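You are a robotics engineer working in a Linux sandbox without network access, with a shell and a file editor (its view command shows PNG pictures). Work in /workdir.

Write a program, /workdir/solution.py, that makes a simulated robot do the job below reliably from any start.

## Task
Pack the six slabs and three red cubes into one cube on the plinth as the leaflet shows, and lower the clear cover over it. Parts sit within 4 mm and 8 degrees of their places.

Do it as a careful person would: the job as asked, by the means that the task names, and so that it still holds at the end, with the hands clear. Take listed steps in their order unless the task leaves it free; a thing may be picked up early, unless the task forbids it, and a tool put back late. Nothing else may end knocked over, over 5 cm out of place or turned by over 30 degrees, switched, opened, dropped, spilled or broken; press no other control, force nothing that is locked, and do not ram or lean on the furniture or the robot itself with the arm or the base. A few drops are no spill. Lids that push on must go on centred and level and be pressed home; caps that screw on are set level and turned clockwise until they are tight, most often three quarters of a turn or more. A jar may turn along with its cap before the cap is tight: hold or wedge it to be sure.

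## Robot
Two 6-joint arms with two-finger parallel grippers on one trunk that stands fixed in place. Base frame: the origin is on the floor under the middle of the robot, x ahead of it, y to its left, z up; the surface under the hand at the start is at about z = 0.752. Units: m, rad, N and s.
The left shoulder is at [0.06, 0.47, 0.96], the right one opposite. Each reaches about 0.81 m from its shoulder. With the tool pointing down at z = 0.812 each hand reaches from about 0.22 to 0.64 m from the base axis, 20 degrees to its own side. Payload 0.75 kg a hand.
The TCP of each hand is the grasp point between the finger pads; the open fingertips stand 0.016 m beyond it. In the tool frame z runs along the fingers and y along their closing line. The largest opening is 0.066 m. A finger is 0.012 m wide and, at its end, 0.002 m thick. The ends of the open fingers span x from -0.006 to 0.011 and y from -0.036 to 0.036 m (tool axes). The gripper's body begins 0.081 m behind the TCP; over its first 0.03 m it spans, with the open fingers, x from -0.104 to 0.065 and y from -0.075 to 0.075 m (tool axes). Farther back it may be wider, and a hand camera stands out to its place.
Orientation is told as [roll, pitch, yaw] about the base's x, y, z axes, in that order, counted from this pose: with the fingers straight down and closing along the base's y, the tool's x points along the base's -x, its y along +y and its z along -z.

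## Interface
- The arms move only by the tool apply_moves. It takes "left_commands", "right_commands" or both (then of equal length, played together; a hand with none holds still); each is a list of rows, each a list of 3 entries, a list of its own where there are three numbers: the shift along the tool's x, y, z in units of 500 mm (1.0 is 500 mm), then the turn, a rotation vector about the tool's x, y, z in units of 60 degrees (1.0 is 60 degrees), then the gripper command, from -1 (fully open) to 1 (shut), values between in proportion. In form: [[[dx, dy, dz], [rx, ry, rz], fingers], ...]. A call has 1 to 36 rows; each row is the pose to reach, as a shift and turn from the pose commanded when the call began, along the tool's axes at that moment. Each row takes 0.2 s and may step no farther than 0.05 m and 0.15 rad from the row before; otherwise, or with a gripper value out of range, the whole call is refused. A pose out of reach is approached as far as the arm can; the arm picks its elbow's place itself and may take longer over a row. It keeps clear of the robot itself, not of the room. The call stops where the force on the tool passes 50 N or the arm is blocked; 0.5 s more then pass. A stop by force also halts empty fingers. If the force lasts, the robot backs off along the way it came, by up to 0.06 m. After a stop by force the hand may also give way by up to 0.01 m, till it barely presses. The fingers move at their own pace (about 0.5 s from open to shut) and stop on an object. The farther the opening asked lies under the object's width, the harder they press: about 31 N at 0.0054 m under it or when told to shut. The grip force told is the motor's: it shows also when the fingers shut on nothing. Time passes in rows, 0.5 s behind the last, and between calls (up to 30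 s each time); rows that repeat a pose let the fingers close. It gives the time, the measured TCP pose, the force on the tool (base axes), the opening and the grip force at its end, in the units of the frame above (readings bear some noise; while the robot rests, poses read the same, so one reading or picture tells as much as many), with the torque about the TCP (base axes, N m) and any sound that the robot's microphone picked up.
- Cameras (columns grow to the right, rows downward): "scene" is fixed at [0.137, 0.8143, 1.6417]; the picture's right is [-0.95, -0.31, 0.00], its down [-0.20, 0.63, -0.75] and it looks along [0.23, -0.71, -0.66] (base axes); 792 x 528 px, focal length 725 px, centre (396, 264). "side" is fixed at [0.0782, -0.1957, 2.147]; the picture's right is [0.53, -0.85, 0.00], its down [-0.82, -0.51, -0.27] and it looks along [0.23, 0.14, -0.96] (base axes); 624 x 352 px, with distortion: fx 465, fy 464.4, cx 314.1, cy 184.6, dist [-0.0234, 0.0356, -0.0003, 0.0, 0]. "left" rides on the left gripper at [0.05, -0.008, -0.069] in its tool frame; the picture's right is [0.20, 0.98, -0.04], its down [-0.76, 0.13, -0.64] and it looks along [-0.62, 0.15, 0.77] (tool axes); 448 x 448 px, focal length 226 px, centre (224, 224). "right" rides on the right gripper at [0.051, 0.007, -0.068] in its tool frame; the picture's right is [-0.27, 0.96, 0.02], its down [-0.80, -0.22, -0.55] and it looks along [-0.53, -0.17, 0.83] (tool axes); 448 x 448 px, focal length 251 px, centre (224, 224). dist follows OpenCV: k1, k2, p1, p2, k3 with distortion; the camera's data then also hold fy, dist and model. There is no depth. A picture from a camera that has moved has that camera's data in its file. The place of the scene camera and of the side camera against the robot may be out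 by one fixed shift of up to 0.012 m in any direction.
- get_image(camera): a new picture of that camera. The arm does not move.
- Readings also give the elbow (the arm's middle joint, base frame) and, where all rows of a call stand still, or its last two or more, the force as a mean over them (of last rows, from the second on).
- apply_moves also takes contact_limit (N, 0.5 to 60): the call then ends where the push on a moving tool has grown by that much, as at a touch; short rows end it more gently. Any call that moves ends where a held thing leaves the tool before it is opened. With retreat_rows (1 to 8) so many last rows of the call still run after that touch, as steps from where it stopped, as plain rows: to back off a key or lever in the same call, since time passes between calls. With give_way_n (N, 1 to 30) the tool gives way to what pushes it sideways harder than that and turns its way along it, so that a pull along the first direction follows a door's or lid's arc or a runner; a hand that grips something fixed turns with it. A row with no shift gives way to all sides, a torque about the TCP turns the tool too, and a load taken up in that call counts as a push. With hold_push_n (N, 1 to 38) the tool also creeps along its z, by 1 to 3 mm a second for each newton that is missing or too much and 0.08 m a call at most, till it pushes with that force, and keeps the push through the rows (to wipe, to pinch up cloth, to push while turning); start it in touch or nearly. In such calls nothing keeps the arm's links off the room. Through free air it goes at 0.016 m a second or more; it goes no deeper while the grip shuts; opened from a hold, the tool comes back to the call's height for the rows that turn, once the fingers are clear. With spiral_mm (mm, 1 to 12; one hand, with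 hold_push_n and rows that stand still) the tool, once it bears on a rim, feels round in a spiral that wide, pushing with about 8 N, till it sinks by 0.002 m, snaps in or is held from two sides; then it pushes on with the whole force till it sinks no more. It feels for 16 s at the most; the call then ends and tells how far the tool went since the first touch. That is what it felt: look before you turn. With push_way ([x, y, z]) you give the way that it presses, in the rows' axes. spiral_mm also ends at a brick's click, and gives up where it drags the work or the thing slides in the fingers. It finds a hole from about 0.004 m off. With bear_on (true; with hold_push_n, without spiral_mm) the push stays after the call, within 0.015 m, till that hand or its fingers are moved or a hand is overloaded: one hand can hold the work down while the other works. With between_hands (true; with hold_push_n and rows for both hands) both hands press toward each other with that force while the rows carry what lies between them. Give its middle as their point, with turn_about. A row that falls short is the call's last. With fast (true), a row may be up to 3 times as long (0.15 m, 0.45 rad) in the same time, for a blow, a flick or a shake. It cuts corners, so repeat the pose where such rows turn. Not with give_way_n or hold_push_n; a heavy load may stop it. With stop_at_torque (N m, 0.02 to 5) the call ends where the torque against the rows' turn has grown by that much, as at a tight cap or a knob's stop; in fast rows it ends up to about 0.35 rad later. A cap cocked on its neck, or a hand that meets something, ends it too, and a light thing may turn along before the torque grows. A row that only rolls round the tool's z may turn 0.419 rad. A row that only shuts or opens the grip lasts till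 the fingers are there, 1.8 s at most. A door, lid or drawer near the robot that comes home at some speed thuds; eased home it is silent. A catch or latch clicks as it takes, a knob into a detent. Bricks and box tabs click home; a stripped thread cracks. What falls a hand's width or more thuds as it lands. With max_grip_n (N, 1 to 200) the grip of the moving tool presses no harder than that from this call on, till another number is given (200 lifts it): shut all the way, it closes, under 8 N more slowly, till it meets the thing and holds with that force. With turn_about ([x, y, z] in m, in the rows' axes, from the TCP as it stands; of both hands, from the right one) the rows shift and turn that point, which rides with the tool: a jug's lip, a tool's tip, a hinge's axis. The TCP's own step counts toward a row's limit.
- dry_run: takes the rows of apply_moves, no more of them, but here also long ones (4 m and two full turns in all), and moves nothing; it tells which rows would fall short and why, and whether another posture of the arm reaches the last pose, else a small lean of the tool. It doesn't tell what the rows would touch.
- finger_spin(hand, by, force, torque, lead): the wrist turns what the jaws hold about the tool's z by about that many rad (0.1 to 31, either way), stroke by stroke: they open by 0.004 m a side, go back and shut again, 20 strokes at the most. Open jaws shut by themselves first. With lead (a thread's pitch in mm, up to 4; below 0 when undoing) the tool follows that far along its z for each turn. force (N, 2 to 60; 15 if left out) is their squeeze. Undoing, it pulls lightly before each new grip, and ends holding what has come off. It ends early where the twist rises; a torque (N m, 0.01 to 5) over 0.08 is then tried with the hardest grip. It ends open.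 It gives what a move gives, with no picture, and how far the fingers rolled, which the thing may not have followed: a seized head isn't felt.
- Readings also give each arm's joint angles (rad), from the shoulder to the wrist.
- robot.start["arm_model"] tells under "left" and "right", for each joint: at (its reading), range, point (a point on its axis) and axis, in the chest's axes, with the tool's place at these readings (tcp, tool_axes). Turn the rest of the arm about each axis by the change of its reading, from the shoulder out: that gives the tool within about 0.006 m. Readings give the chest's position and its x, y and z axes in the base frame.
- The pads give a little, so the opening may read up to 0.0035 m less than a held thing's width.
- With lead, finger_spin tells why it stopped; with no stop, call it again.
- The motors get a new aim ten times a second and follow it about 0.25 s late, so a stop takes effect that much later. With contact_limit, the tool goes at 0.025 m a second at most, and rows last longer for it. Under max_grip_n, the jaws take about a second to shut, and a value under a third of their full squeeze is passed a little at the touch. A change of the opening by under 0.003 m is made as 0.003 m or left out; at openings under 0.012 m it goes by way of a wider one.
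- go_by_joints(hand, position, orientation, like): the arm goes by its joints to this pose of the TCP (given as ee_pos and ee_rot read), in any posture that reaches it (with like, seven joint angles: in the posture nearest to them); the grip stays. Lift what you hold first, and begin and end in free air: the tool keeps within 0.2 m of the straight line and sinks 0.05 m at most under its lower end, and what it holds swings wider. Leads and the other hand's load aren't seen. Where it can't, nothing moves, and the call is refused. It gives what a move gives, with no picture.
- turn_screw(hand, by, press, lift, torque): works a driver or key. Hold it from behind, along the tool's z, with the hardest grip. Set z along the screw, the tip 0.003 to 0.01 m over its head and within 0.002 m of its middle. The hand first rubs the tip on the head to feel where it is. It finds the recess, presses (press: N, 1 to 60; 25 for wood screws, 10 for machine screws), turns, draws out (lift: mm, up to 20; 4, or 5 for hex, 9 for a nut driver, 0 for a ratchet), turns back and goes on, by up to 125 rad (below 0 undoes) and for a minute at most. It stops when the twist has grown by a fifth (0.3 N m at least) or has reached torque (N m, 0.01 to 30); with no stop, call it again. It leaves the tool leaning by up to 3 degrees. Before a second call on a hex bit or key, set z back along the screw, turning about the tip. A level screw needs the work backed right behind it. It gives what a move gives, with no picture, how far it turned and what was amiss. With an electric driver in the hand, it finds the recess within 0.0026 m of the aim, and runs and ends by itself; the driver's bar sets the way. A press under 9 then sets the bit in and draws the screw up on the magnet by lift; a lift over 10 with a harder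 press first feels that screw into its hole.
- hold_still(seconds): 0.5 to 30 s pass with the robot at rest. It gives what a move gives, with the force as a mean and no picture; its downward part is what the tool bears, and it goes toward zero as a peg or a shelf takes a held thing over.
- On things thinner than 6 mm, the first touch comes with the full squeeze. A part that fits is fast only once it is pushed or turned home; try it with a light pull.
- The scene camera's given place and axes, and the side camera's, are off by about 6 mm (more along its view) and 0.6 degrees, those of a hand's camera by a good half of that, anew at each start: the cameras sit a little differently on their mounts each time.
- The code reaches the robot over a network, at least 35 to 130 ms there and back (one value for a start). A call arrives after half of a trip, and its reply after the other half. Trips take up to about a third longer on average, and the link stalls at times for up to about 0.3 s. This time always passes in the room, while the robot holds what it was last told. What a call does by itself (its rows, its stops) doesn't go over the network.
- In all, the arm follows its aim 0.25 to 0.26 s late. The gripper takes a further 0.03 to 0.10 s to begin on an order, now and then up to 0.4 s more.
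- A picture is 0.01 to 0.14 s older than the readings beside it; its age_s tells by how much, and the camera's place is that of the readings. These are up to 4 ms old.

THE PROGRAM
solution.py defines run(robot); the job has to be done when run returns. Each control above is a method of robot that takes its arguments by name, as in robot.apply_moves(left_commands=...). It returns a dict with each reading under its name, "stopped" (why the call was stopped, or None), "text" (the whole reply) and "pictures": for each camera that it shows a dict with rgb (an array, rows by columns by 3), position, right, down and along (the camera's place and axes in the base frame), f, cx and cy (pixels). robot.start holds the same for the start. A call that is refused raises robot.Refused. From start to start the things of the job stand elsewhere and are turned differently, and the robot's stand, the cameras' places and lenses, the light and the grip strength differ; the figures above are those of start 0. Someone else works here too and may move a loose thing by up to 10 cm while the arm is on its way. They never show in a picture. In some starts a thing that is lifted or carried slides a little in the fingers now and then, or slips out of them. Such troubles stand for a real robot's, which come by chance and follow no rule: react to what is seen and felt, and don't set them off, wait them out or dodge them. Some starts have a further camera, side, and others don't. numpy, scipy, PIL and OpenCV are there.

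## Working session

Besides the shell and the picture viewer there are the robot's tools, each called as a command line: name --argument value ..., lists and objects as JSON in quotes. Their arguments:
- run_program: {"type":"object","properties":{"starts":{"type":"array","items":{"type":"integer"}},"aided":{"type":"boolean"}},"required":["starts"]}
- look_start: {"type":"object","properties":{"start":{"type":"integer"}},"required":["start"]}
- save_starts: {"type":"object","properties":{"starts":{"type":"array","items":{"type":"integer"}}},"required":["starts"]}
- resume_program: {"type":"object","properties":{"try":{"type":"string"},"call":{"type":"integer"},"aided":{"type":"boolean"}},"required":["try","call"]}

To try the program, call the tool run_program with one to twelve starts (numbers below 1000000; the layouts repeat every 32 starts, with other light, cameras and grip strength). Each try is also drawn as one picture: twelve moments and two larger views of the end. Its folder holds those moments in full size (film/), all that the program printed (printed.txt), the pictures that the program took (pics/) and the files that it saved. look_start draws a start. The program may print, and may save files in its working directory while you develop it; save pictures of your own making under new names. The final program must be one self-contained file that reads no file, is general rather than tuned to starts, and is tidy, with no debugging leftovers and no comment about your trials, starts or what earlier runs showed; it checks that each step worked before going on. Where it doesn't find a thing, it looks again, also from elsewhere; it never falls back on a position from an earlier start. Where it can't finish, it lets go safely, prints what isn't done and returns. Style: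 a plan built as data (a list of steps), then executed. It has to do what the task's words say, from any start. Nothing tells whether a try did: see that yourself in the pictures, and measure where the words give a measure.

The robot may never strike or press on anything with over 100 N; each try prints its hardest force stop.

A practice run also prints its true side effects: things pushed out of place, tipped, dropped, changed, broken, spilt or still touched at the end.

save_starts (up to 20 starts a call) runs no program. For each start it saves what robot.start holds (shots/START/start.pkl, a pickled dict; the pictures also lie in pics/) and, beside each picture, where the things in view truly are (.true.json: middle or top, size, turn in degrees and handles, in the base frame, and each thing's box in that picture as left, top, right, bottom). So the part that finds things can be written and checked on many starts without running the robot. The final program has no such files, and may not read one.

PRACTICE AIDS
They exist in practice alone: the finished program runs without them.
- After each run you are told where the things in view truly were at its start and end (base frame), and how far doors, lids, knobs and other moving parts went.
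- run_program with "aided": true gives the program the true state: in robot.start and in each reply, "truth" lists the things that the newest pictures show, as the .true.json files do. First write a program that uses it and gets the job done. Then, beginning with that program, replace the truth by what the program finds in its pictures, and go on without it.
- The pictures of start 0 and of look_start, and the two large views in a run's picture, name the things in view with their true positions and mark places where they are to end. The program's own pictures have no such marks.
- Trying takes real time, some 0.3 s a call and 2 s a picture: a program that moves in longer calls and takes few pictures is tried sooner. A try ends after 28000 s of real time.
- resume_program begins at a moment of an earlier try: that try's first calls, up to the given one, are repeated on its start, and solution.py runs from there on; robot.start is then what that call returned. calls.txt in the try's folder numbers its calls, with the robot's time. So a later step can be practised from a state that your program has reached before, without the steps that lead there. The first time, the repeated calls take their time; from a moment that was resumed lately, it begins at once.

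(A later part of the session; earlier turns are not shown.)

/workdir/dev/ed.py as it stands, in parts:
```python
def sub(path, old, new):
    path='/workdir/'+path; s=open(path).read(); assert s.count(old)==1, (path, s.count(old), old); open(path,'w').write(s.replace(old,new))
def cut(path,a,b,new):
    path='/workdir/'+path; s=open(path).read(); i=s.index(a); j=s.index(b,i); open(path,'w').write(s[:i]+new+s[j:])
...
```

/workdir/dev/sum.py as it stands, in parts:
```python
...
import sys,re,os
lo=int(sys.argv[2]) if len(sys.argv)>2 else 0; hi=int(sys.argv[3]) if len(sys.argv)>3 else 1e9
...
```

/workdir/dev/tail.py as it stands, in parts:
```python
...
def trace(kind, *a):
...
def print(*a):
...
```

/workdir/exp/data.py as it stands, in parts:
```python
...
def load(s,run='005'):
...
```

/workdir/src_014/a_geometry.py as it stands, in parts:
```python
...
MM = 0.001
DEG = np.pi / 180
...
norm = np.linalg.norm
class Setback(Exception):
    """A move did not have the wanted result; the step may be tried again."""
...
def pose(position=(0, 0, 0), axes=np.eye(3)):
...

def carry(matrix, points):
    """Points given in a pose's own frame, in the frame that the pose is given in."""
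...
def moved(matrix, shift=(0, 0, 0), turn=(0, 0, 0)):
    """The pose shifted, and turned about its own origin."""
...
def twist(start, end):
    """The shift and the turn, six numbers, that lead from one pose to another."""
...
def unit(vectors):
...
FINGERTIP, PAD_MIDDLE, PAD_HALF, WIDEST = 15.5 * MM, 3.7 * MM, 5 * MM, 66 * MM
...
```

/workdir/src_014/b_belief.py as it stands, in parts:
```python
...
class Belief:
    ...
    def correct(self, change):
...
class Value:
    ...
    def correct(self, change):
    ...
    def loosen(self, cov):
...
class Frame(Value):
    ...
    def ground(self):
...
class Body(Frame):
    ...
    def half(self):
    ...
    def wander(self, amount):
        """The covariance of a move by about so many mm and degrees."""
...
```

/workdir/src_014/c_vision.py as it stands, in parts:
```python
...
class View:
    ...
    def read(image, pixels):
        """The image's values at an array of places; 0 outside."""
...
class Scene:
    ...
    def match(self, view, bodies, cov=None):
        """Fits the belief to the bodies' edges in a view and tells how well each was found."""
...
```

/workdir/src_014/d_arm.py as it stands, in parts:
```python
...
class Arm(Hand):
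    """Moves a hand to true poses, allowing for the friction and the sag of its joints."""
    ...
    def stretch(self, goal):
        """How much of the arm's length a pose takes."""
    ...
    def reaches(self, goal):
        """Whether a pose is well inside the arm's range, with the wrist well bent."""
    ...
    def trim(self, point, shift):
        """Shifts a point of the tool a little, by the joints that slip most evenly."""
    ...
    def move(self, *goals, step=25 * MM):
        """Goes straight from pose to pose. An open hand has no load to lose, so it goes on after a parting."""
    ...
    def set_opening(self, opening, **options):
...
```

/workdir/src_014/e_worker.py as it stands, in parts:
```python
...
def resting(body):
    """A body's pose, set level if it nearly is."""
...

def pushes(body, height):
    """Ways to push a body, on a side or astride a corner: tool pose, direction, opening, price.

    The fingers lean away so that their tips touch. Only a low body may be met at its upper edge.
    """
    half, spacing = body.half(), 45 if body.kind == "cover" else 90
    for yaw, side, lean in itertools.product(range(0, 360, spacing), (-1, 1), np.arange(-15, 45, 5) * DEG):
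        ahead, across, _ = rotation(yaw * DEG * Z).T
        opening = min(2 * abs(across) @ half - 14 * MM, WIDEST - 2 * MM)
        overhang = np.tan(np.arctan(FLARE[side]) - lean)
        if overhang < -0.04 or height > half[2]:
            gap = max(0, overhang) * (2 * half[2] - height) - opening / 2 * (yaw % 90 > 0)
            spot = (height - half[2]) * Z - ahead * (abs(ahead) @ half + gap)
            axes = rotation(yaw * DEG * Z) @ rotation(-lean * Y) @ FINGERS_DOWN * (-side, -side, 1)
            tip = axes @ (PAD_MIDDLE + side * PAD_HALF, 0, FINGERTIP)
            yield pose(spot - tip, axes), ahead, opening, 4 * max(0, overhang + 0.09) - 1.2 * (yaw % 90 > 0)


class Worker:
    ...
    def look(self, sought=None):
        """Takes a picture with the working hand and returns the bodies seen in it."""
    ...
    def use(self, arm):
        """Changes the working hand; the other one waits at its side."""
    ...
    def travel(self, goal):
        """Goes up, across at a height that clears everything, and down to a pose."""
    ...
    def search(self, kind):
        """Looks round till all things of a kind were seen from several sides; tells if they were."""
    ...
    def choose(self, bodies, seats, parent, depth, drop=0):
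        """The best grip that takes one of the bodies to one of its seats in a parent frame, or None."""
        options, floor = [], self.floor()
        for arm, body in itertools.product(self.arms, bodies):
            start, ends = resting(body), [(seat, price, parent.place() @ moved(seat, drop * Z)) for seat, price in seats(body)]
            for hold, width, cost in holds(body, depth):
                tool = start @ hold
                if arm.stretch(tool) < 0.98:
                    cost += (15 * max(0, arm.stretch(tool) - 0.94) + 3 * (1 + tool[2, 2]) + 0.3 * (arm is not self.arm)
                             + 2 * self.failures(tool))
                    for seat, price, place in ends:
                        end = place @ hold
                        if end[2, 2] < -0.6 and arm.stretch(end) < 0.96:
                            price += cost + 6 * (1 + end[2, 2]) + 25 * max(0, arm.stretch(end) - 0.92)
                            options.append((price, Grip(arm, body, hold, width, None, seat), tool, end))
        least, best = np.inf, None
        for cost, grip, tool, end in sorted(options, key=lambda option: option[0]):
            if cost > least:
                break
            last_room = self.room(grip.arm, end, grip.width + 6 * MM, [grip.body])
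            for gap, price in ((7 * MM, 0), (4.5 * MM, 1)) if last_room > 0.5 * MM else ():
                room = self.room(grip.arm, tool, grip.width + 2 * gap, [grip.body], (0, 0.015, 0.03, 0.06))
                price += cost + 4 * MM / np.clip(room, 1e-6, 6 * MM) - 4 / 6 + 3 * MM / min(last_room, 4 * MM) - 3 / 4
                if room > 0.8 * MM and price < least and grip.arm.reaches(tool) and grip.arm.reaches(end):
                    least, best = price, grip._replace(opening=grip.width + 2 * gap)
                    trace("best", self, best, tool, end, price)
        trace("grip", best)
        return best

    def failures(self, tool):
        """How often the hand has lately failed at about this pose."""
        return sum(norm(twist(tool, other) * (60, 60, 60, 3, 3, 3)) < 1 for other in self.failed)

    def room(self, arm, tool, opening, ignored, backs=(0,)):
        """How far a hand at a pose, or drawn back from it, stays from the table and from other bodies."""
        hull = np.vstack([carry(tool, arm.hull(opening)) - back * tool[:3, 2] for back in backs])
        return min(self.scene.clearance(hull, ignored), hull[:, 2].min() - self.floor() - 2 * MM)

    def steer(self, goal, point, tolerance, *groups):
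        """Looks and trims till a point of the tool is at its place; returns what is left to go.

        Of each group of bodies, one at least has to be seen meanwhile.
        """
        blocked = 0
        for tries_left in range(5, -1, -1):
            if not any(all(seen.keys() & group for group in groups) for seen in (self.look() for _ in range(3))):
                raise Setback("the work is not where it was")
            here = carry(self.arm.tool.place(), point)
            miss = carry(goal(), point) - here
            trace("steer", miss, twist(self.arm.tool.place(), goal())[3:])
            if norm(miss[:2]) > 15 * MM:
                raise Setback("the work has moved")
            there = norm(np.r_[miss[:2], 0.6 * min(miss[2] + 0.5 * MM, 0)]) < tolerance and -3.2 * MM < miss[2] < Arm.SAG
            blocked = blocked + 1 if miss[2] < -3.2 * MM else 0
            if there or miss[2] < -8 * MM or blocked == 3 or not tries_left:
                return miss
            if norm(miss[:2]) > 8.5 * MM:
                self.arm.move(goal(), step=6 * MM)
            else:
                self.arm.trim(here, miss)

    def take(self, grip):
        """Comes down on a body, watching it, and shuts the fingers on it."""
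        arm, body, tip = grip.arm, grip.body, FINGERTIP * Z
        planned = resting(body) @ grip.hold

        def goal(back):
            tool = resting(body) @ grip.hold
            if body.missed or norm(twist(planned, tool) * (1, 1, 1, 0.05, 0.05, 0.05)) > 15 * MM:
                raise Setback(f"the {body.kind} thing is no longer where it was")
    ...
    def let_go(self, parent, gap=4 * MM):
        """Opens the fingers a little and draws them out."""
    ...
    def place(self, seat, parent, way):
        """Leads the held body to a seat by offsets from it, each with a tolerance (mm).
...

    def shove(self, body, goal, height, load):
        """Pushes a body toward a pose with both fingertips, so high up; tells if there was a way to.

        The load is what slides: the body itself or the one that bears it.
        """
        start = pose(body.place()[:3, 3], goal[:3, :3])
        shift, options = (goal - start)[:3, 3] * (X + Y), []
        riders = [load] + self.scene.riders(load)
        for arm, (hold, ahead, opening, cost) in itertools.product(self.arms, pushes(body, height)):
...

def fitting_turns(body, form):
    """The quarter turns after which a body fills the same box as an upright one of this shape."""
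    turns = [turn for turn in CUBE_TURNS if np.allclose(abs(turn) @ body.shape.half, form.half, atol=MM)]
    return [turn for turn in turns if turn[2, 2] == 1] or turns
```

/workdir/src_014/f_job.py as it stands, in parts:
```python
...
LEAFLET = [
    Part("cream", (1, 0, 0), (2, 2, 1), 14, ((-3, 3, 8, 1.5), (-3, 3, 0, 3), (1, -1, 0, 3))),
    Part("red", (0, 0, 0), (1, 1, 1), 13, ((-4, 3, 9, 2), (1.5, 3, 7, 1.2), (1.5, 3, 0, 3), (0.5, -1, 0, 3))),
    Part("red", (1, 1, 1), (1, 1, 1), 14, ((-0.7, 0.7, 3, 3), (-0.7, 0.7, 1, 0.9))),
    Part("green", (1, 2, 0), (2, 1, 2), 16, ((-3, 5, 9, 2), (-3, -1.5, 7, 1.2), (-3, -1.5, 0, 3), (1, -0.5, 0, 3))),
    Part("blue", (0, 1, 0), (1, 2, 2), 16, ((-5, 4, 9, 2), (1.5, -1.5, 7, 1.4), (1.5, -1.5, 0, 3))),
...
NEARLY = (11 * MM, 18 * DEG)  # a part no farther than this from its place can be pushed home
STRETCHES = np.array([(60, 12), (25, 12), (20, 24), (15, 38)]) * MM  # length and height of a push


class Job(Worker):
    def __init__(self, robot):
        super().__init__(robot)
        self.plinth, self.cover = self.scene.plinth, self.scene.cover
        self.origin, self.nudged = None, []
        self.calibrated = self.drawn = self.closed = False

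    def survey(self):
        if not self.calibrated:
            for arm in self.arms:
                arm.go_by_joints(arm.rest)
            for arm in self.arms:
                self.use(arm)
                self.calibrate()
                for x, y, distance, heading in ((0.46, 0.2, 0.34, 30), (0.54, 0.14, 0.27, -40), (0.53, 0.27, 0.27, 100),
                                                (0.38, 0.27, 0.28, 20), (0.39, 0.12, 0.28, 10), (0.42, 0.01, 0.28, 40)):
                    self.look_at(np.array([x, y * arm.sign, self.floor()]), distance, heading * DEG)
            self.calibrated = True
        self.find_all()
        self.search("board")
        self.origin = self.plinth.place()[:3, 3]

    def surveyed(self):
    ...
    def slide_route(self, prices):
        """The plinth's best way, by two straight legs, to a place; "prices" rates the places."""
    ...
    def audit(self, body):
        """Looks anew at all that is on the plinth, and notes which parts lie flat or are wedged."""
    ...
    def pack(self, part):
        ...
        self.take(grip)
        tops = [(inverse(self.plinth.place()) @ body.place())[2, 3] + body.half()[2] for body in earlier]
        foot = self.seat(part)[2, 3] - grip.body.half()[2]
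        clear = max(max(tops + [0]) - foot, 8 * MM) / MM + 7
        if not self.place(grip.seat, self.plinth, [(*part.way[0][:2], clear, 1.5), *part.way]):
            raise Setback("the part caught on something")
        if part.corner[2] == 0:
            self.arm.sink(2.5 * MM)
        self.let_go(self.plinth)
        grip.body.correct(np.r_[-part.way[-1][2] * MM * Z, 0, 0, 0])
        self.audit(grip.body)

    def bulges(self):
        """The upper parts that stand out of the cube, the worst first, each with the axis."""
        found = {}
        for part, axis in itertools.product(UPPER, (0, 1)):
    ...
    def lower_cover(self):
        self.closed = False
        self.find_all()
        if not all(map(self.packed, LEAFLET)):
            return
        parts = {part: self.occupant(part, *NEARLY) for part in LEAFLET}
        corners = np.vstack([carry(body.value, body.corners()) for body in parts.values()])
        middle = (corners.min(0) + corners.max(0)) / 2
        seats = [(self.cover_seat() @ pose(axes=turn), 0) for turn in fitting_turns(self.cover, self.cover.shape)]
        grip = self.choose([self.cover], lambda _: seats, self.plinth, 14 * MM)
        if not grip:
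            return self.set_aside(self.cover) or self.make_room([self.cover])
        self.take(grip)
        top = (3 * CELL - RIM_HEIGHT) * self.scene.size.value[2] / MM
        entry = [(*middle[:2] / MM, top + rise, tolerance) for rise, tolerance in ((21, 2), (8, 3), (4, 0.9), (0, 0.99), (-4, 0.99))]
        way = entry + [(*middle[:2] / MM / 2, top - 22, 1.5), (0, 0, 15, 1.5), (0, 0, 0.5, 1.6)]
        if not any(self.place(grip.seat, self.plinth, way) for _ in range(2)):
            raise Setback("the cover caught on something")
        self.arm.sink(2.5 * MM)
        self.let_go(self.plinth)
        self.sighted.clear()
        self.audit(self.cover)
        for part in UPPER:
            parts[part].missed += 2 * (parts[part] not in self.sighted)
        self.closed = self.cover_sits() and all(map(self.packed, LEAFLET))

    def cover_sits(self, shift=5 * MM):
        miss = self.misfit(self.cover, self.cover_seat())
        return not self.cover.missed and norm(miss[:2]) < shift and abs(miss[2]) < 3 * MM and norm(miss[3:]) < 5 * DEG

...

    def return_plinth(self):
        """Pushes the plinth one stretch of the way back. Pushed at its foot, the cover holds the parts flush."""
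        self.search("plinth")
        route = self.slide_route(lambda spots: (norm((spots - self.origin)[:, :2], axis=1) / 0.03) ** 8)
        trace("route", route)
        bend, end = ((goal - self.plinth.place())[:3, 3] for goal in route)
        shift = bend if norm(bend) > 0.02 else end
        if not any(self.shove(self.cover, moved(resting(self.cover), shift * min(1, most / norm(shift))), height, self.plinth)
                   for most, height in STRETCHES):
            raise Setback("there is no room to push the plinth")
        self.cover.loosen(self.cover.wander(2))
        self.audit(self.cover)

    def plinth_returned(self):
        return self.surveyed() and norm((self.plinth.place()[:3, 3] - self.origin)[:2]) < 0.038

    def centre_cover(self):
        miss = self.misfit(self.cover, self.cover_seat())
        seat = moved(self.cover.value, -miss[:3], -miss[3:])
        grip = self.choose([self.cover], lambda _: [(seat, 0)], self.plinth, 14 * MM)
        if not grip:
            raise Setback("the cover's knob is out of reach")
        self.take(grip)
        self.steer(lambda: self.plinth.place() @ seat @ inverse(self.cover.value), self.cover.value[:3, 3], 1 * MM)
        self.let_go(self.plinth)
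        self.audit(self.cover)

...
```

```bash
cd /workdir && cat dev/build.sh dev/tail.py dev/ed.py dev/ends.sh dev/t_yaw.py; ls runs | tail -30
```

```text
cd /workdir; cat src/*.py dev/tail.py > solution.py; python3 -m py_compile solution.py && wc -l src/*.py | tail -1


# ======================= development wrapper (not part of the final program)
import pickle, traceback
np.set_printoptions(suppress=True, linewidth=200, precision=1)
DEV = dict(n=0, calls=0, snaps=[], truth={}, notes=[], job=None, moves=[])
def f1(a, k=1e3): return '[' + ' '.join('%.1f' % v for v in np.ravel(a) * k) + ']'
def snapshot(w):
    it = w.belief.items
    return dict(state=w.belief.state(), parents=[it.index(i.parent) if getattr(i, 'parent', None) else None for i in it], arm=w.arm.side,
                bodies=[(b.known, [f is b.shape for f in FORMS[b.kind]].index(True)) for b in w.scene.bodies], sought=w.scene.sought, free=[[b.freedom is f for f in (LOOSE, LEVEL, WEDGED)].index(True) for b in w.scene.bodies],
                arms=[(a.linkage.angles, a.opening) for a in w.arms], truth=DEV.get('last'), call=DEV['calls'])
def overlay(scene, view, text):
    im = np.uint8(255 * (view.colours[..., ::-1] / 255) ** .75).copy()
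    if scene.known():
        S, _ = scene.sample(view, scene.known())
        if len(S.points):
            m, su, _ = view.measure(S, 2.5)
            for u, ok in zip(view.project(S.points), (su > .5) & (abs(m) < 1.5)):
                cv2.circle(im, tuple(np.int32(u.round()).tolist()), 1, (0, 255, 0) if ok else (255, 0, 255), -1)
    cv2.putText(im, text, (3, 16), 0, .55, (0, 255, 255), 1)
    return im
def true_report(job):
    T = DEV.get('last')
    if not T: return
    pl = [t for t in T if 'plinth' in t['name']]
    if not pl: return
    pl = pl[0]; P = job.plinth.place(); yaw = np.degrees(np.arctan2(P[1, 0], P[0, 0])); yaw += (pl['yaw'] - yaw + 45) % 90 - 45
    k = job.scene.size.value[0]; out = []
    for t in T:
        kind = 'cover' if 'cover' in t['name'] else t['name'].split()[0]
        d = (np.array(t['centre']) - pl['centre']) @ rotation(yaw * DEG * Z)
        if norm(d[:2]) < .06 and kind in ('red', 'green', 'blue', 'cream', 'cover'):
            i, e = min([(i, d - job.seat(p)[:3, 3]) for i, p in enumerate(LEAFLET) if p.colour == kind] or [(9, d - .0626 * k * Z)], key=lambda q: norm(q[1]))
            out.append((i, '%s%s y%.0f t%d' % (kind[0:2], f1(e), (t['yaw'] - yaw + 45) % 90 - 45, (t['tilt'] + 45) % 90 - 45)))
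    print('  TRUE', f1(pl['centre'][:2]), ' '.join(o for _, o in sorted(out)))
def trace(kind, *a):
    if kind == 'picture':
        if DEV['n'] > 330: raise RuntimeError('dev cut')
        DEV['n'] += 1; DEV['notes'] = []; DEV['snaps'].append(dict(snapshot(a[0]), n=DEV['n'], pic={k: v for k, v in a[1].items() if k != 'rgb'}, png=cv2.imencode('.png', a[1]['rgb'])[1]))
    elif kind == 'track': DEV['notes'].append(' '.join('%s%d/%d' % (b.kind[:2], m.share * 10, m.found * 10) for b, m in zip(a[1], a[2]) if m.share))
    elif kind == 'again':
        if not a[3] or a[2].found > a[3] + .08: DEV['notes'].append('AGAIN %s %.2f/%.2f>%.2f/%d' % (a[1].kind, a[2].share, a[3], a[2].found, a[2].edges))
    elif kind == 'find':
        if a[2].found > .75 and a[2].share > .5: DEV['notes'].append('F:%s%d/%d/%d' % (a[1].kind[:3], a[2].share * 10, a[2].found * 100, a[2].edges))
    elif kind == 'plausible': DEV['notes'].append('P%.1f,%.2f,%.0f' % (a[1], a[2], a[3] * 1e3))
    elif kind == 'best': DEV['best'] = a
    elif kind == 'aim': DEV['moves'].append(dict(side=a[0].side, kind=a[1], aim=a[2], q0=a[0].linkage.angles, c0=a[0].command, fw=a[0].forward, n=DEV['n'], held=bool(DEV['job'].held)))
    elif kind == 'sent':
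        if DEV['moves'] and DEV['moves'][-1]['n'] == DEV['n']: DEV['moves'][-1].update(q1=a[0].linkage.angles, c1=a[0].command, load=a[0].loads(a[0].command)[1])
    elif kind == 'looked':
        w = a[0]; print('   #%d c%d %s k%d' % (DEV['n'], DEV['calls'], w.arm.side[0], len(w.scene.known())), ' | '.join(dict.fromkeys(DEV['notes'])))
        DEV['snaps'][-1]['jpg'] = cv2.imencode('.jpg', overlay(w.scene, View(a[1], w.arm), str(DEV['n'])), [1, 92])[1]
    elif kind == 'steer':
        w = DEV['job']; print('      miss', f1(a[0]), f1(a[1], 1 / DEG), *(('held', f1(w.held.value[:3, 3]), f1(w.held.value[:2, 2], 1 / DEG)) if w.held else ()))
    elif kind == 'grip' and not a[0]: print('  no grip')
    elif kind == 'grip':
        a = DEV['best']; g = a[1]; print('  grip', g.arm.side, g.body.kind, f1(g.body.place()[:3, 3]), 'lean %.0f %.0f' % (np.degrees(np.arccos(min(1, -a[2][2, 2]))), np.degrees(np.arcsin(a[3][2, 0]))), 'w', f1([g.width, g.opening]), 'cost %.1f' % a[4])
    elif kind == 'gripped': print('  gripped', f1([a[0].width, a[1]]))
    elif kind == 'calibrate': print('  calibrate', a[0].side, f1(sorted(r[0] for r in a[1]), 20), f1(twist(a[0].bracket, a[0].camera.value)))
    elif kind == 'weed': DEV['notes'] += ['WEED'] * (not a[0].known)
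    elif kind == 'route': print('  route', f1(DEV['job'].plinth.place()[:2, 3]), *[f1(p[:2, 3]) for p in a[0]])
    elif kind == 'audit':
        j = a[0]; ms = [(p.colour, j.misfit(j.occupant(p, .012, 9), j.seat(p))) for p in LEAFLET if j.occupant(p, .012, 9)] + [('co', j.misfit(j.cover, j.cover_seat()))] * (j.cover in j.on_plinth())
        print('  SEEN', f1(j.plinth.place()[:2, 3]), ' '.join('%s%s y%.0f t%.0f' % (c[:2], f1(m[:3]), m[5] / DEG, norm(m[3:5]) / DEG) for c, m in ms)); true_report(j)
    elif kind == 'step':
        DEV['job'] = a[0]; print('STEP', a[1].name, 'call', DEV['calls'], 'k %.3f' % a[0].scene.size.value[0])
    else: print('  ', kind, *a)
class Spy:
    def __init__(self, robot): self.robot = robot
    def __getattr__(self, name):
        f = getattr(self.robot, name)
        if name in ('start', 'Refused'): return f
        def call(**kw):
            DEV['calls'] += 1; r = f(**kw)
            if r.get('truth') and name == 'get_image': DEV['last'] = r['truth']
            if name != 'get_image' and 'short' in r['text']: print('   SHORT', [l for l in r['text'].split('\n') if 'short' in l])
            return r
        return call
real_run = run
def run(robot):
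    try: real_run(Spy(robot))
    except Exception: print(traceback.format_exc())
    finally:
        st = {k: v for k, v in robot.start.items() if k != 'pictures'}; st['pictures'] = {c: {k: v for k, v in p.items() if k != 'rgb'} for c, p in robot.start['pictures'].items()}
        pickle.dump(dict(start=st, snaps=DEV['snaps'], moves=DEV['moves']), open('log.pkl', 'wb'))
        LOGF.close(); builtins.print('done', DEV['n'], LAST[-1][:150])
import builtins
LOGF = open('trace.txt', 'w'); LAST = ['']
def print(*a):
    builtins.print(*a, file=LOGF); LAST.append(' '.join(map(str, a)).strip().split('\n')[-1])
def sub(path, old, new):
    path='/workdir/'+path; s=open(path).read(); assert s.count(old)==1, (path, s.count(old), old); open(path,'w').write(s.replace(old,new))
def cut(path,a,b,new):
    path='/workdir/'+path; s=open(path).read(); i=s.index(a); j=s.index(b,i); open(path,'w').write(s[:i]+new+s[j:])
G,B,V,A,W,J=['src/'+n+'.py' for n in 'a_geometry b_belief c_vision d_arm e_worker f_job'.split()]
# ends.sh PREFIX : per run the setbacks and the last true state
cd /workdir; for r in runs/$1_start*; do echo "$(basename $r) $(grep TRUE $r/trace.txt | tail -1 | python3 -c "
import re,sys,math
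l=sys.stdin.read(); m=re.findall(r'([a-z]{2})\[(\S+) (\S+) (\S+)\] y(\S+) t(\S+)',l)
print(len(m),'worst part %.1f'%max(math.hypot(*map(float,a[1:4])) for a in m if a[0]!='co'),'cover',['%.1f'%math.hypot(*map(float,a[1:4])) for a in m if a[0]=='co'],'yaw',max(abs(int(a[4])) for a in m))") $(python3 dev/sum.py $(basename $r) | grep -e SETBACK -e 'Not done' | sed 's/SETBACK: //' | cut -c1-48 | tr '\n' ';')"; done
import pickle,sys
for run in sys.argv[1:]:
    L=pickle.load(open(f'/workdir/runs/{run}/log.pkl','rb')); last=None; out=[]; B={}
    for s in L['snaps']:
        for t in s['truth'] or []:
            if 'plinth' in t['name']:
                v=(t['centre'][0]*1e3,t['centre'][1]*1e3,t['yaw'])
                if last is None or max(abs(a-b) for a,b in zip(v,last))>2.5: out.append('#%d %.0f,%.0f y%.0f'%(s['n'],*v)); last=v
            if 'parts board' in t['name']: B.setdefault(t['centre'][1]>.05,[]).append('%.0f,%.0f y%.0f'%(t['centre'][0]*1e3,t['centre'][1]*1e3,t['yaw']))
    print(run[4:],' | '.join(out),'BOARDS',[(b[0],b[-1]) for b in B.values() if b[0]!=b[-1]])
010_start7
010_start8
010_start9
011_start1
012_start1
012_start10
012_start11
012_start13
012_start14
012_start15
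012_start4
012_start5
012_start7
012_start8
013_start11
013_start13
013_start15
013_start3
013_start4
013_start7
014_start32
014_start34
014_start37
014_start38
014_start39
014_start40
014_start41
014_start43
014_start44
014_start45
```

```bash
cd /workdir && python3 dev/t_yaw.py 014_start32 014_start34 014_start37 014_start38 014_start39 014_start40 014_start41 014_start43 014_start44 014_start45; bash dev/ends.sh 014
```

```text
start32 #1 483,-7 y-95 | #23 351,27 y-94 | #48 354,26 y-93 | #78 356,23 y-93 | #80 355,15 y-94 | #82 355,8 y-94 | #85 357,3 y-95 | #87 358,-3 y-95 | #100 360,-6 y-95 | #103 364,-10 y-95 | #105 367,-11 y-95 | #240 424,-17 y-95 | #244 458,-19 y-90 BOARDS []
start34 #1 392,46 y-13 | #19 345,25 y-15 | #45 350,24 y-14 | #48 353,23 y-13 | #50 358,21 y-12 | #52 363,20 y-11 | #54 366,16 y-9 | #55 368,13 y-9 | #114 371,10 y-9 | #115 374,8 y-9 | #206 380,29 y-8 BOARDS [('427,-146 y-58', '430,-149 y-59')]
start37 #1 491,-54 y-13 | #19 339,-18 y-15 | #30 329,-15 y-16 | #73 332,-16 y-15 | #77 337,-17 y-13 | #115 340,-20 y-12 | #119 343,-24 y-12 | #220 388,-33 y-12 | #224 439,-44 y-12 | #228 465,-49 y-12 BOARDS []
start38 #1 456,55 y69 | #20 349,6 y70 | #44 352,5 y71 | #47 355,3 y72 | #77 354,-4 y72 | #176 399,21 y72 | #182 439,48 y74 BOARDS []
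start39 #1 465,23 y-68 | #19 371,1 y-70 | #20 363,2 y-70 | #31 360,9 y-70 | #41 359,12 y-71 | #220 396,24 y-70 | #224 430,36 y-69 | #229 435,38 y-69 BOARDS []
start40 #1 531,-34 y-3 | #19 348,10 y-4 | #44 351,10 y-3 | #46 355,10 y-2 | #72 357,7 y-2 | #75 357,1 y-2 | #93 359,-3 y-3 | #94 362,-6 y-3 | #98 365,-8 y-3 | #210 421,-13 y-3 | #215 476,-16 y-2 | #219 492,-18 y-2 | #223 513,-19 y-2 BOARDS []
start41 #1 492,-40 y-86 | #19 340,4 y-88 | #20 336,5 y-87 | #65 336,2 y-87 | #84 341,-1 y-86 | #206 388,-10 y-84 | #211 439,-7 y-92 | #215 464,-8 y-101 | #219 479,-26 y-101 BOARDS []
start43 #1 506,101 y-178 | #21 345,25 y-176 | #69 346,22 y-177 | #203 377,66 y-177 | #210 420,76 y-156 | #214 470,94 y-156 BOARDS []
start44 #1 404,-31 y2 | #19 357,9 y-4 | #37 347,18 y-7 | #98 351,16 y-6 | #141 355,13 y-6 | #236 375,12 y-14 | #242 380,12 y-17 | #246 379,8 y-15 | #250 376,1 y-12 | #254 386,1 y-18 BOARDS []
start45 #7 498,-55 y97 | #19 307,-15 y96 | #84 310,-18 y97 | #213 312,-32 y97 | #217 363,-33 y98 | #222 409,-26 y88 | #226 459,-35 y88 | #231 476,-49 y88 BOARDS []
014_start32 10 worst part 2.2 cover ['3.2'] yaw 1 #174 stopped in row 7 (right hand): the held thi;#186 stopped in row 5 (right hand): the held thi;#202 stopped in row 6 (right hand): the held thi;
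014_start34 10 worst part 1.6 cover ['1.5'] yaw 3 #55 the part caught on something;
014_start37 10 worst part 1.1 cover ['1.5'] yaw 0 #33 the cream thing is no longer where it was;#163 the work has moved;
014_start38 10 worst part 1.6 cover ['1.6'] yaw 0 
014_start39 10 worst part 1.1 cover ['1.0'] yaw 0 #115 the work is not where it was;
014_start40 10 worst part 1.6 cover ['0.2'] yaw 1 
014_start41 10 worst part 1.9 cover ['1.4'] yaw 0 #164 the cover caught on something;
014_start43 10 worst part 1.8 cover ['2.0'] yaw 0 
014_start44 10 worst part 2.3 cover ['0.2'] yaw 0 #72 the part caught on something;#200 stopped in row 6 (right hand): the held thi;
014_start45 10 worst part 1.8 cover ['1.4'] yaw 0 #122 the work is not where it was;
```

```bash
cd /workdir && python3 - <<'E'
import re,glob,numpy as np
# sequences of steer misses, to see how often the xy miss stays put
for f in sorted(glob.glob('runs/014*/trace.txt')):
    L=open(f).read().split('\n'); n=0; prev=None; run=[]; out=[]
    for l in L:
        m=re.match(r'\s+#(\d+)',l)
        if m: n=int(m[1])
        m=re.match(r'\s+miss \[(\S+) (\S+) (\S+)\]',l)
        if m:
            v=np.array(list(map(float,m.groups())))
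            if prev is not None and n==prev[0]+1 and np.linalg.norm(v[:2])>1.6 and np.linalg.norm((v-prev[1])[:2])<0.35*np.linalg.norm(v[:2]):
                if not run: run=[prev]
                run.append((n,v))
            else:
                if len(run)>2: out.append('#%d '%run[0][0]+' '.join('[%.1f %.1f %.1f]'%tuple(r[1]) for r in run)+' -> [%.1f %.1f %.1f]'%tuple(v))
                run=[]
            prev=(n,v)
    print(f); print('\n'.join('   '+o for o in out))
E
```

```text
runs/014_start32/trace.txt
   #77 [-1.2 -5.4 -1.9] [-1.5 -5.3 -2.3] [-1.4 -5.1 -2.6] [-1.4 -4.9 -3.8] [-1.3 -4.2 -4.9] [-0.9 -3.3 1.8] [0.3 -3.8 1.9] [0.1 -3.6 1.5] [0.2 -3.7 0.4] [0.1 -3.4 0.3] [-0.0 -3.4 -0.9] [-0.4 -3.2 -1.1] -> [-0.9 0.0 -0.5]
   #99 [2.2 -0.8 0.5] [2.5 -0.6 1.0] [2.4 -0.7 1.0] [2.6 -0.9 1.1] [2.6 -0.8 1.0] [2.7 -0.9 1.0] [2.4 -0.9 -0.6] -> [1.6 -0.7 1.6]
runs/014_start34/trace.txt
   #49 [4.9 0.4 -3.3] [4.3 -0.8 -4.5] [4.8 -0.9 -2.4] [5.7 -1.2 -1.4] -> [0.7 -2.5 -5.9]
   #111 [1.8 -0.6 0.6] [2.2 -0.7 0.9] [2.5 -0.7 1.3] [2.5 -0.8 1.7] [2.8 -0.9 2.0] [2.9 -0.8 2.2] [2.8 -1.0 -0.7] -> [-0.4 0.4 -0.7]
runs/014_start37/trace.txt
   #69 [2.7 1.0 1.8] [2.8 1.0 1.8] [2.7 1.0 1.7] [2.7 0.7 1.6] -> [2.3 -0.4 1.7]
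   #73 [2.3 -0.4 1.7] [3.5 -0.4 -1.2] [3.6 -0.2 -0.9] [3.6 -0.2 -1.0] [3.7 -0.2 -1.1] [2.8 0.0 -1.1] -> [2.2 -1.6 -0.9]
runs/014_start38/trace.txt
   #43 [2.2 -0.7 1.6] [2.2 -1.5 1.7] [2.2 -1.4 1.8] [2.0 -1.5 -0.8] -> [0.7 -2.5 -0.9]
   #70 [-0.4 -1.4 1.6] [-0.8 -1.5 2.0] [-1.1 -1.4 2.0] [-1.0 -1.4 2.1] [-1.1 -1.4 1.9] -> [-0.9 -1.3 -1.6]
   #111 [1.0 2.9 -1.7] [1.2 2.6 -0.4] [1.3 3.1 0.0] -> [1.5 1.6 -0.1]
   #114 [1.5 1.6 -0.1] [1.4 1.4 0.1] [1.4 1.7 -0.0] -> [0.8 -1.7 -1.7]
   #186 [-1.6 -2.2 -0.6] [-1.8 -2.0 -0.2] [-1.7 -1.8 -0.1] [-1.6 -1.6 -0.1] [-1.5 -1.6 -0.1] -> [0.8 0.7 -0.2]
runs/014_start39/trace.txt
   #26 [0.7 2.2 -0.9] [0.7 2.1 -1.0] [0.6 2.0 -1.0] [0.5 1.9 -1.0] -> [-0.9 1.4 -1.5]
   #94 [3.4 -0.4 -1.2] [3.4 -0.5 -1.5] [3.2 -0.5 -1.7] [2.5 -0.7 -1.7] -> [-1.0 -0.6 0.8]
   #149 [0.3 2.0 -0.1] [0.4 1.8 -0.1] [0.4 1.6 -0.1] -> [0.4 1.5 -0.2]
   #210 [0.3 1.5 4.4] [0.7 1.9 3.4] [0.7 1.9 3.4] -> [0.1 1.2 2.4]
   #237 [-1.2 -1.0 -0.1] [-1.4 -1.0 -0.2] [-1.4 -1.0 -0.2] -> [-1.2 -1.0 -0.2]
runs/014_start40/trace.txt
   #42 [2.4 1.2 1.5] [2.4 1.3 1.6] [2.2 1.1 1.4] [2.0 0.7 1.3] -> [1.2 -0.1 -0.0]
   #70 [-0.9 -1.3 -1.1] [-1.4 -1.3 0.0] [-1.4 -1.3 -0.0] -> [-0.7 -1.4 -0.1]
   #93 [1.4 -0.7 -0.6] [1.5 -0.7 -0.2] [1.5 -0.7 -0.0] [1.5 -0.7 0.0] [1.5 -0.7 -0.0] -> [1.4 -0.7 0.1]
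   #179 [1.3 0.9 2.5] [1.1 1.4 3.4] [1.1 1.3 -0.3] -> [0.7 1.1 4.0]
runs/014_start41/trace.txt
   #79 [1.8 -0.8 0.9] [1.9 -0.6 1.0] [2.2 -0.5 1.5] [2.3 -0.4 1.8] [2.3 -0.4 2.1] [2.1 -0.4 1.8] [2.0 -0.5 -0.8] -> [-0.8 0.0 -0.5]
runs/014_start43/trace.txt

runs/014_start44/trace.txt
   #60 [1.9 1.0 -0.1] [1.8 0.9 -0.2] [1.9 0.9 -0.1] [1.9 0.9 0.2] -> [2.9 1.6 -2.7]
   #64 [2.9 1.6 -2.7] [3.1 2.1 -2.9] [3.1 2.3 -3.0] [3.1 2.3 -3.0] [3.1 2.4 -3.0] [3.1 2.6 -2.8] -> [1.9 -1.4 -4.5]
   #70 [1.9 -1.4 -4.5] [2.4 -1.3 -4.7] [2.5 -1.3 -4.9] -> [-0.6 -0.8 0.7]
   #90 [3.0 0.4 2.3] [3.2 1.0 2.9] [3.3 1.5 3.0] [3.3 1.6 3.0] [3.3 1.0 -0.4] [3.2 1.1 -0.4] [3.3 1.1 -0.4] [3.3 1.1 -0.4] [3.0 1.2 -0.5] [3.1 0.9 -0.4] -> [1.8 -1.3 -0.5]
   #136 [1.1 -0.4 0.4] [1.7 -0.5 1.3] [2.1 -0.5 1.4] [2.2 -0.5 1.7] [2.4 -0.6 1.8] [2.5 -0.6 1.6] [2.7 -0.7 1.8] [2.9 -0.8 -1.1] [2.5 -0.7 -1.1] -> [-0.7 0.4 -0.8]
runs/014_start45/trace.txt
```

```bash
cd /workdir && python3 - <<'E'
import sys; sys.path.insert(0,'dev')
from ed import *
cut(W,'    def steer(self','    def take(self','''    def steer(self, goal, point, tolerance, *groups):
        """Looks and trims till a point of the tool is at its place or is held up; returns what is left to go.

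        Of each group of bodies, one at least has to be seen meanwhile.
        """
        held_up = aside = 0
        for tries_left in range(5, -1, -1):
            if not any(all(seen.keys() & group for group in groups) for seen in (self.look() for _ in range(3))):
                raise Setback("the work is not where it was")
            here = carry(self.arm.tool.place(), point)
            miss = carry(goal(), point) - here
            trace("steer", miss, twist(self.arm.tool.place(), goal())[3:])
            before, aside = aside, norm(miss[:2])
            if aside > 15 * MM:
                raise Setback("the work has moved")
            there = np.hypot(aside, 0.6 * min(miss[2] + 0.5 * MM, 0)) < tolerance and -3.2 * MM < miss[2] < Arm.SAG
            held_up = held_up + 1 if miss[2] < -3.2 * MM or aside > max(2.2 * MM, 0.8 * before) else 0
            if there or miss[2] < -8 * MM or held_up == 3 or not tries_left:
                return miss
            if aside > 8.5 * MM:
                self.arm.move(goal(), step=6 * MM)
            else:
                self.arm.trim(here, miss)

''')
cut(W,'    def shove(self','def fitting_turns','''    def shove(self, body, goal, height, load, slant=45 * DEG):
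        """Pushes a body toward a pose with both fingertips, so high up; tells if there was a way to.

        The load is what slides: the body itself or the one that bears it. The way may be off
        the direction in which the fingers bear by "slant" at most.
        """
        start = pose(body.place()[:3, 3], goal[:3, :3])
        shift, turn = (goal - start)[:3, 3] * (X + Y), twist(body.place(), goal)[5]
        riders, options = [load] + self.scene.riders(load), []
        for arm, (hold, ahead, opening, cost) in itertools.product(self.arms, pushes(body, height, turn)):
            aim, behind = unit(shift) @ goal[:3, :3] @ ahead, moved(hold, -10 * MM * ahead)
            ready, touch, end, back = start @ behind, start @ hold, goal @ hold, goal @ behind
            if aim > np.cos(slant) and arm.reaches(ready) and arm.reaches(end):
                room = min(self.room(arm, tool, opening, ignored)
                           for tool, ignored in ((ready, []), (touch, [body]), (end, riders)))
                if room > 2.5 * MM:
                    cost += 0.01 / min(room, 0.01) + end[2, 2] - 20 * aim + self.reluctance(arm, ready)
                    options.append((cost, arm, opening, ready, end, back))
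        if not options:
            return False
        arm, opening, ready, end, back = min(options, key=lambda option: option[0])[1:]
        trace("shove", arm.side, body.kind, shift * 1e3, turn / DEG, height, ready[:3, 2] * 100)
        self.use(arm)
        self.travel(moved(ready, 60 * MM * Z))
        arm.set_opening(opening)
        arm.move(ready, step=10 * MM)
        if norm(self.steer(lambda: ready, FINGERTIP * Z, 2 * MM)) > 5 * MM:
            self.failed.append(ready)
            raise Setback("the hand did not get behind it")
        try:
            arm.move(end, step=2.5 * MM)
        finally:
            pushed = max(0, norm(shift) - (end - arm.tool.place())[:3, 3] @ unit(shift))
            load.correct(np.r_[pushed * unit(shift) @ load.ground()[:3, :3], 0, 0, 0])
            load.loosen(load.wander(1 + pushed / 0.02))
        arm.move(back, step=8 * MM)
        arm.move(moved(back, 30 * MM * Z), step=8 * MM)
        return True


''')
sub(W,'def pushes(body, height):','def pushes(body, height, turn):')
sub(W,'''    The fingers lean away so that their tips touch. Only a low body may be met at its upper edge.
''','''    The fingers lean away so that their tips touch. Only a low body may be met at its upper edge.
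    A body is turned only by a push on its side.
''')
sub(W,'''            gap = max(0, overhang) * (2 * half[2] - height) - opening / 2 * (yaw % 90 > 0)
''','''            astride = yaw % 90 > 0
            gap = max(0, overhang) * (2 * half[2] - height) - opening / 2 * astride
''')
sub(W,'''ahead, opening, 4 * max(0, overhang + 0.09) - 1.2 * (yaw % 90 > 0)
''','''ahead, opening, price
''')
sub(W,'''            yield pose(spot - tip, axes), ahead''','''            price = 4 * max(0, overhang + 0.09) + (25 * abs(turn) - 1.2) * astride
            yield pose(spot - tip, axes), ahead''')
cut(W,'    def failures(self','    def room(self','''    def reluctance(self, arm, tool):
        """The price for changing hands, and for having failed lately at about this pose."""
        failures = sum(norm(twist(tool, other) * (60, 60, 60, 3, 3, 3)) < 1 for other in self.failed)
        return 0.3 * (arm is not self.arm) + 2 * failures

''')
sub(W,'''                    cost += (15 * max(0, arm.stretch(tool) - 0.94) + 3 * (1 + tool[2, 2]) + 0.3 * (arm is not self.arm)
                             + 2 * self.failures(tool))
''','''                    cost += 15 * max(0, arm.stretch(tool) - 0.94) + 3 * (1 + tool[2, 2]) + self.reluctance(arm, tool)
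''')
cut(J,'STRETCHES =','class Job','''
# Pushes for the covered plinth, the best first: length, height on the cover, greatest slant.
STRETCHES = np.array([(60, 12, 28), (25, 12, 28), (20, 24, 28),
                      (25, 12, 45), (20, 24, 45), (15, 38, 45)]) * (MM, MM, DEG)


''')
sub(J,'self.origin = self.plinth.place()[:3, 3]','self.origin = self.plinth.place()')
sub(J,'self.calibrated = self.drawn = self.closed = False','self.calibrated = self.drawn = self.closed = self.centred = False')
sub(J,'''        self.closed = self.cover_sits() and all(map(self.packed, LEAFLET))
''','''        self.closed = self.cover_sits(5 * MM) and all(map(self.packed, LEAFLET))
        self.centred = self.cover_sits(1.8 * MM)
''')
sub(J,'def cover_sits(self, shift=5 * MM):','def cover_sits(self, shift):')
cut(J,'    def return_plinth(self','    def centre_cover','''    def return_plinth(self):
        """Pushes the plinth one stretch of the way back. Pushed at its foot, the cover holds the parts flush."""
        self.search("plinth")
        route = self.slide_route(lambda spots: (norm(spots[:, :2] - self.origin[:2, 3], axis=1) / 0.03) ** 8)
        bend, end = ((goal - self.plinth.place())[:3, 3] for goal in route)
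        shift = bend if norm(bend) > 0.015 else end
        turn = np.clip(twist(self.plinth.place(), self.origin)[5], -5 * DEG, 5 * DEG)
        self.centred = False
        for length, height, slant in STRETCHES:
            goal = moved(resting(self.cover), unit(shift) * min(length, norm(shift)), turn * Z)
            if self.shove(self.cover, goal, height, self.plinth, slant):
                self.cover.loosen(self.cover.wander(2))
                return self.audit(self.cover)
        raise Setback("there is no room to push the plinth")

    def plinth_returned(self):
        if not self.surveyed():
            return False
        miss = twist(self.plinth.place(), self.origin)
        return norm(miss[:2]) < 0.038 and abs(miss[5]) < 28 * DEG

''')
sub(J,'''        self.let_go(self.plinth)
        self.audit(self.cover)

    def cover_centred(self):
        return self.cover_sits(2.2 * MM)
''','''        self.let_go(self.plinth)
        self.audit(self.cover)
        self.centred = self.cover_sits(2.3 * MM)

    def cover_centred(self):
        return self.centred
''')
E
grep -n 'failures\|cover_sits\|origin' src/e_worker.py src/f_job.py; awk 'length>120 && !/trace\(/{print FILENAME":"FNR": "$0}' src/*.py
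```

```text
src/e_worker.py:194:        failures = sum(norm(twist(tool, other) * (60, 60, 60, 3, 3, 3)) < 1 for other in self.failed)
src/e_worker.py:195:        return 0.3 * (arm is not self.arm) + 2 * failures
src/f_job.py:32:        self.origin, self.nudged = None, []
src/f_job.py:48:        self.origin = self.plinth.place()
src/f_job.py:51:        return self.origin is not None
src/f_job.py:278:        self.closed = self.cover_sits(5 * MM) and all(map(self.packed, LEAFLET))
src/f_job.py:279:        self.centred = self.cover_sits(1.8 * MM)
src/f_job.py:281:    def cover_sits(self, shift):
src/f_job.py:286:        return self.closed and self.cover_sits(7 * MM)
src/f_job.py:291:        route = self.slide_route(lambda spots: (norm(spots[:, :2] - self.origin[:2, 3], axis=1) / 0.03) ** 8)
src/f_job.py:294:        turn = np.clip(twist(self.plinth.place(), self.origin)[5], -5 * DEG, 5 * DEG)
src/f_job.py:306:        miss = twist(self.plinth.place(), self.origin)
src/f_job.py:319:        self.centred = self.cover_sits(2.3 * MM)
src/a_geometry.py:153:     for level, inset, wing, other in ((top, 0, -1, -Z), (top, COVER_TRIM, 1, -Z), (foot, -0.6 * MM, -1, -Z), (foot, 1.4 * MM, 1, Z)):
src/a_geometry.py:154:         edges += [Edge(a + level, b + level, wing * out, other, GOLD | LIGHT) for out, a, b in sides(COVER_HALF - inset)]
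src/c_vision.py:180:                           edges.contrast[edge] | DARK * (weight < 1), weight, np.full(len(edge), owner), 100 * owner + edge))
src/c_vision.py:253:                 weights = sure / (1 + (2.5 * left / reach) ** 2) ** 2 / (0.4 + 0.1 * np.bincount(samples.edge)[samples.edge])
src/c_vision.py:263:             matches.append(Match(share, np.average(hits[own], weights=samples.weight[own]), edges) if own.sum() >= 8 else UNSEEN)
src/c_vision.py:293:         cubes = [body for body, match in seen.items() if body.kind == "red" and body.parent is self.table and match.share > 0.9]
src/c_vision.py:315:             spots = spots[((spots > WORK_AREA[0]) & (spots < WORK_AREA[1])).all(1) & (self.over_plinth(spots) | (level == levels[0]))]
src/c_vision.py:320:             yaws = heading_of(body.place()[:3, 0]) + np.arange(-span / 2 * DEG, span / 2 * DEG, 1.2 * step / form.half.max())
src/c_vision.py:321:             places = np.tile([pose((foot + form.half[2] * size[2]) * Z, rotation(yaw * Z)) for yaw in yaws], (len(spots), 1, 1))
src/c_vision.py:330:             likeness = view.likeness(points[edge] @ back[index] + places[index, None, :3, 3], (normals @ back)[index, edge],
src/c_vision.py:347:             body.reset(inverse(self.table.place()) @ place, spread(100, 0.6, 0.1, 60) if flat else spread(100, 6, 6, 60))
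src/d_arm.py:64:         self.take(self.robot.go_by_joints(hand=self.side, position=told[:3, 3].tolist(), orientation=rolls.tolist(), **options))
src/e_worker.py:101:             up, over = (arm.drawn_in(moved(end, max(0, height - bottom) * Z)) for end, bottom in zip((start, goal), bottoms))
src/e_worker.py:102:             way = [arm.linkage.forward(angles + arm.linkage.value)[0] for angles in arm.line(over, arm.solve(up), 15 * MM)]
src/e_worker.py:168:             start, ends = resting(body), [(seat, price, parent.place() @ moved(seat, drop * Z)) for seat, price in seats(body)]
src/e_worker.py:296:         spots = grid((0.25, 0.28, 0.31, 0.34), np.r_[-0.3:-0.11:0.03, 0.12:0.31:0.03], (form.half[2] * body.size.value[2],))
src/e_worker.py:297:         rooms = self.scene.clearance(carry(self.table.place(), spots * (X + Y))[:, None] + np.outer((0.005, 0.04), Z), [body])
src/e_worker.py:331:             ends = [(seat, price, self.table.place() @ seat @ inverse(body.value)) for seat, price in self.free_seats(body, body.shape)]
src/e_worker.py:332:             self.set_down(min(ends, key=lambda end: end[1] + 100 * (not arm.reaches(end[2]) or self.room(arm, end[2], self.width, [body]) < 0))[0])
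src/f_job.py:136:             return min(norm((other.place() - body.place())[:2, 3]) - body.half()[0] for body in bodies) - other.half()[0]
src/f_job.py:164:         return self.closed or bool(self.occupant(part)) or all(self.occupant(other, 6 * MM, 9 * DEG) for other in LEAFLET)
src/f_job.py:180:         lowest = {part: other for part, other in occupants.items() if other and other.freedom is not LOOSE and part.corner[2] == 0}
src/f_job.py:205:             return [(self.seat(part) @ pose(axes=turn), 0) for turn in fitting_turns(body, FORMS[part.colour][0]) if turn[2, 2] == 1]
src/f_job.py:268:         entry = [(*middle[:2] / MM, top + rise, tolerance) for rise, tolerance in ((21, 2), (8, 3), (4, 0.9), (0, 0.99), (-4, 0.99))]
```

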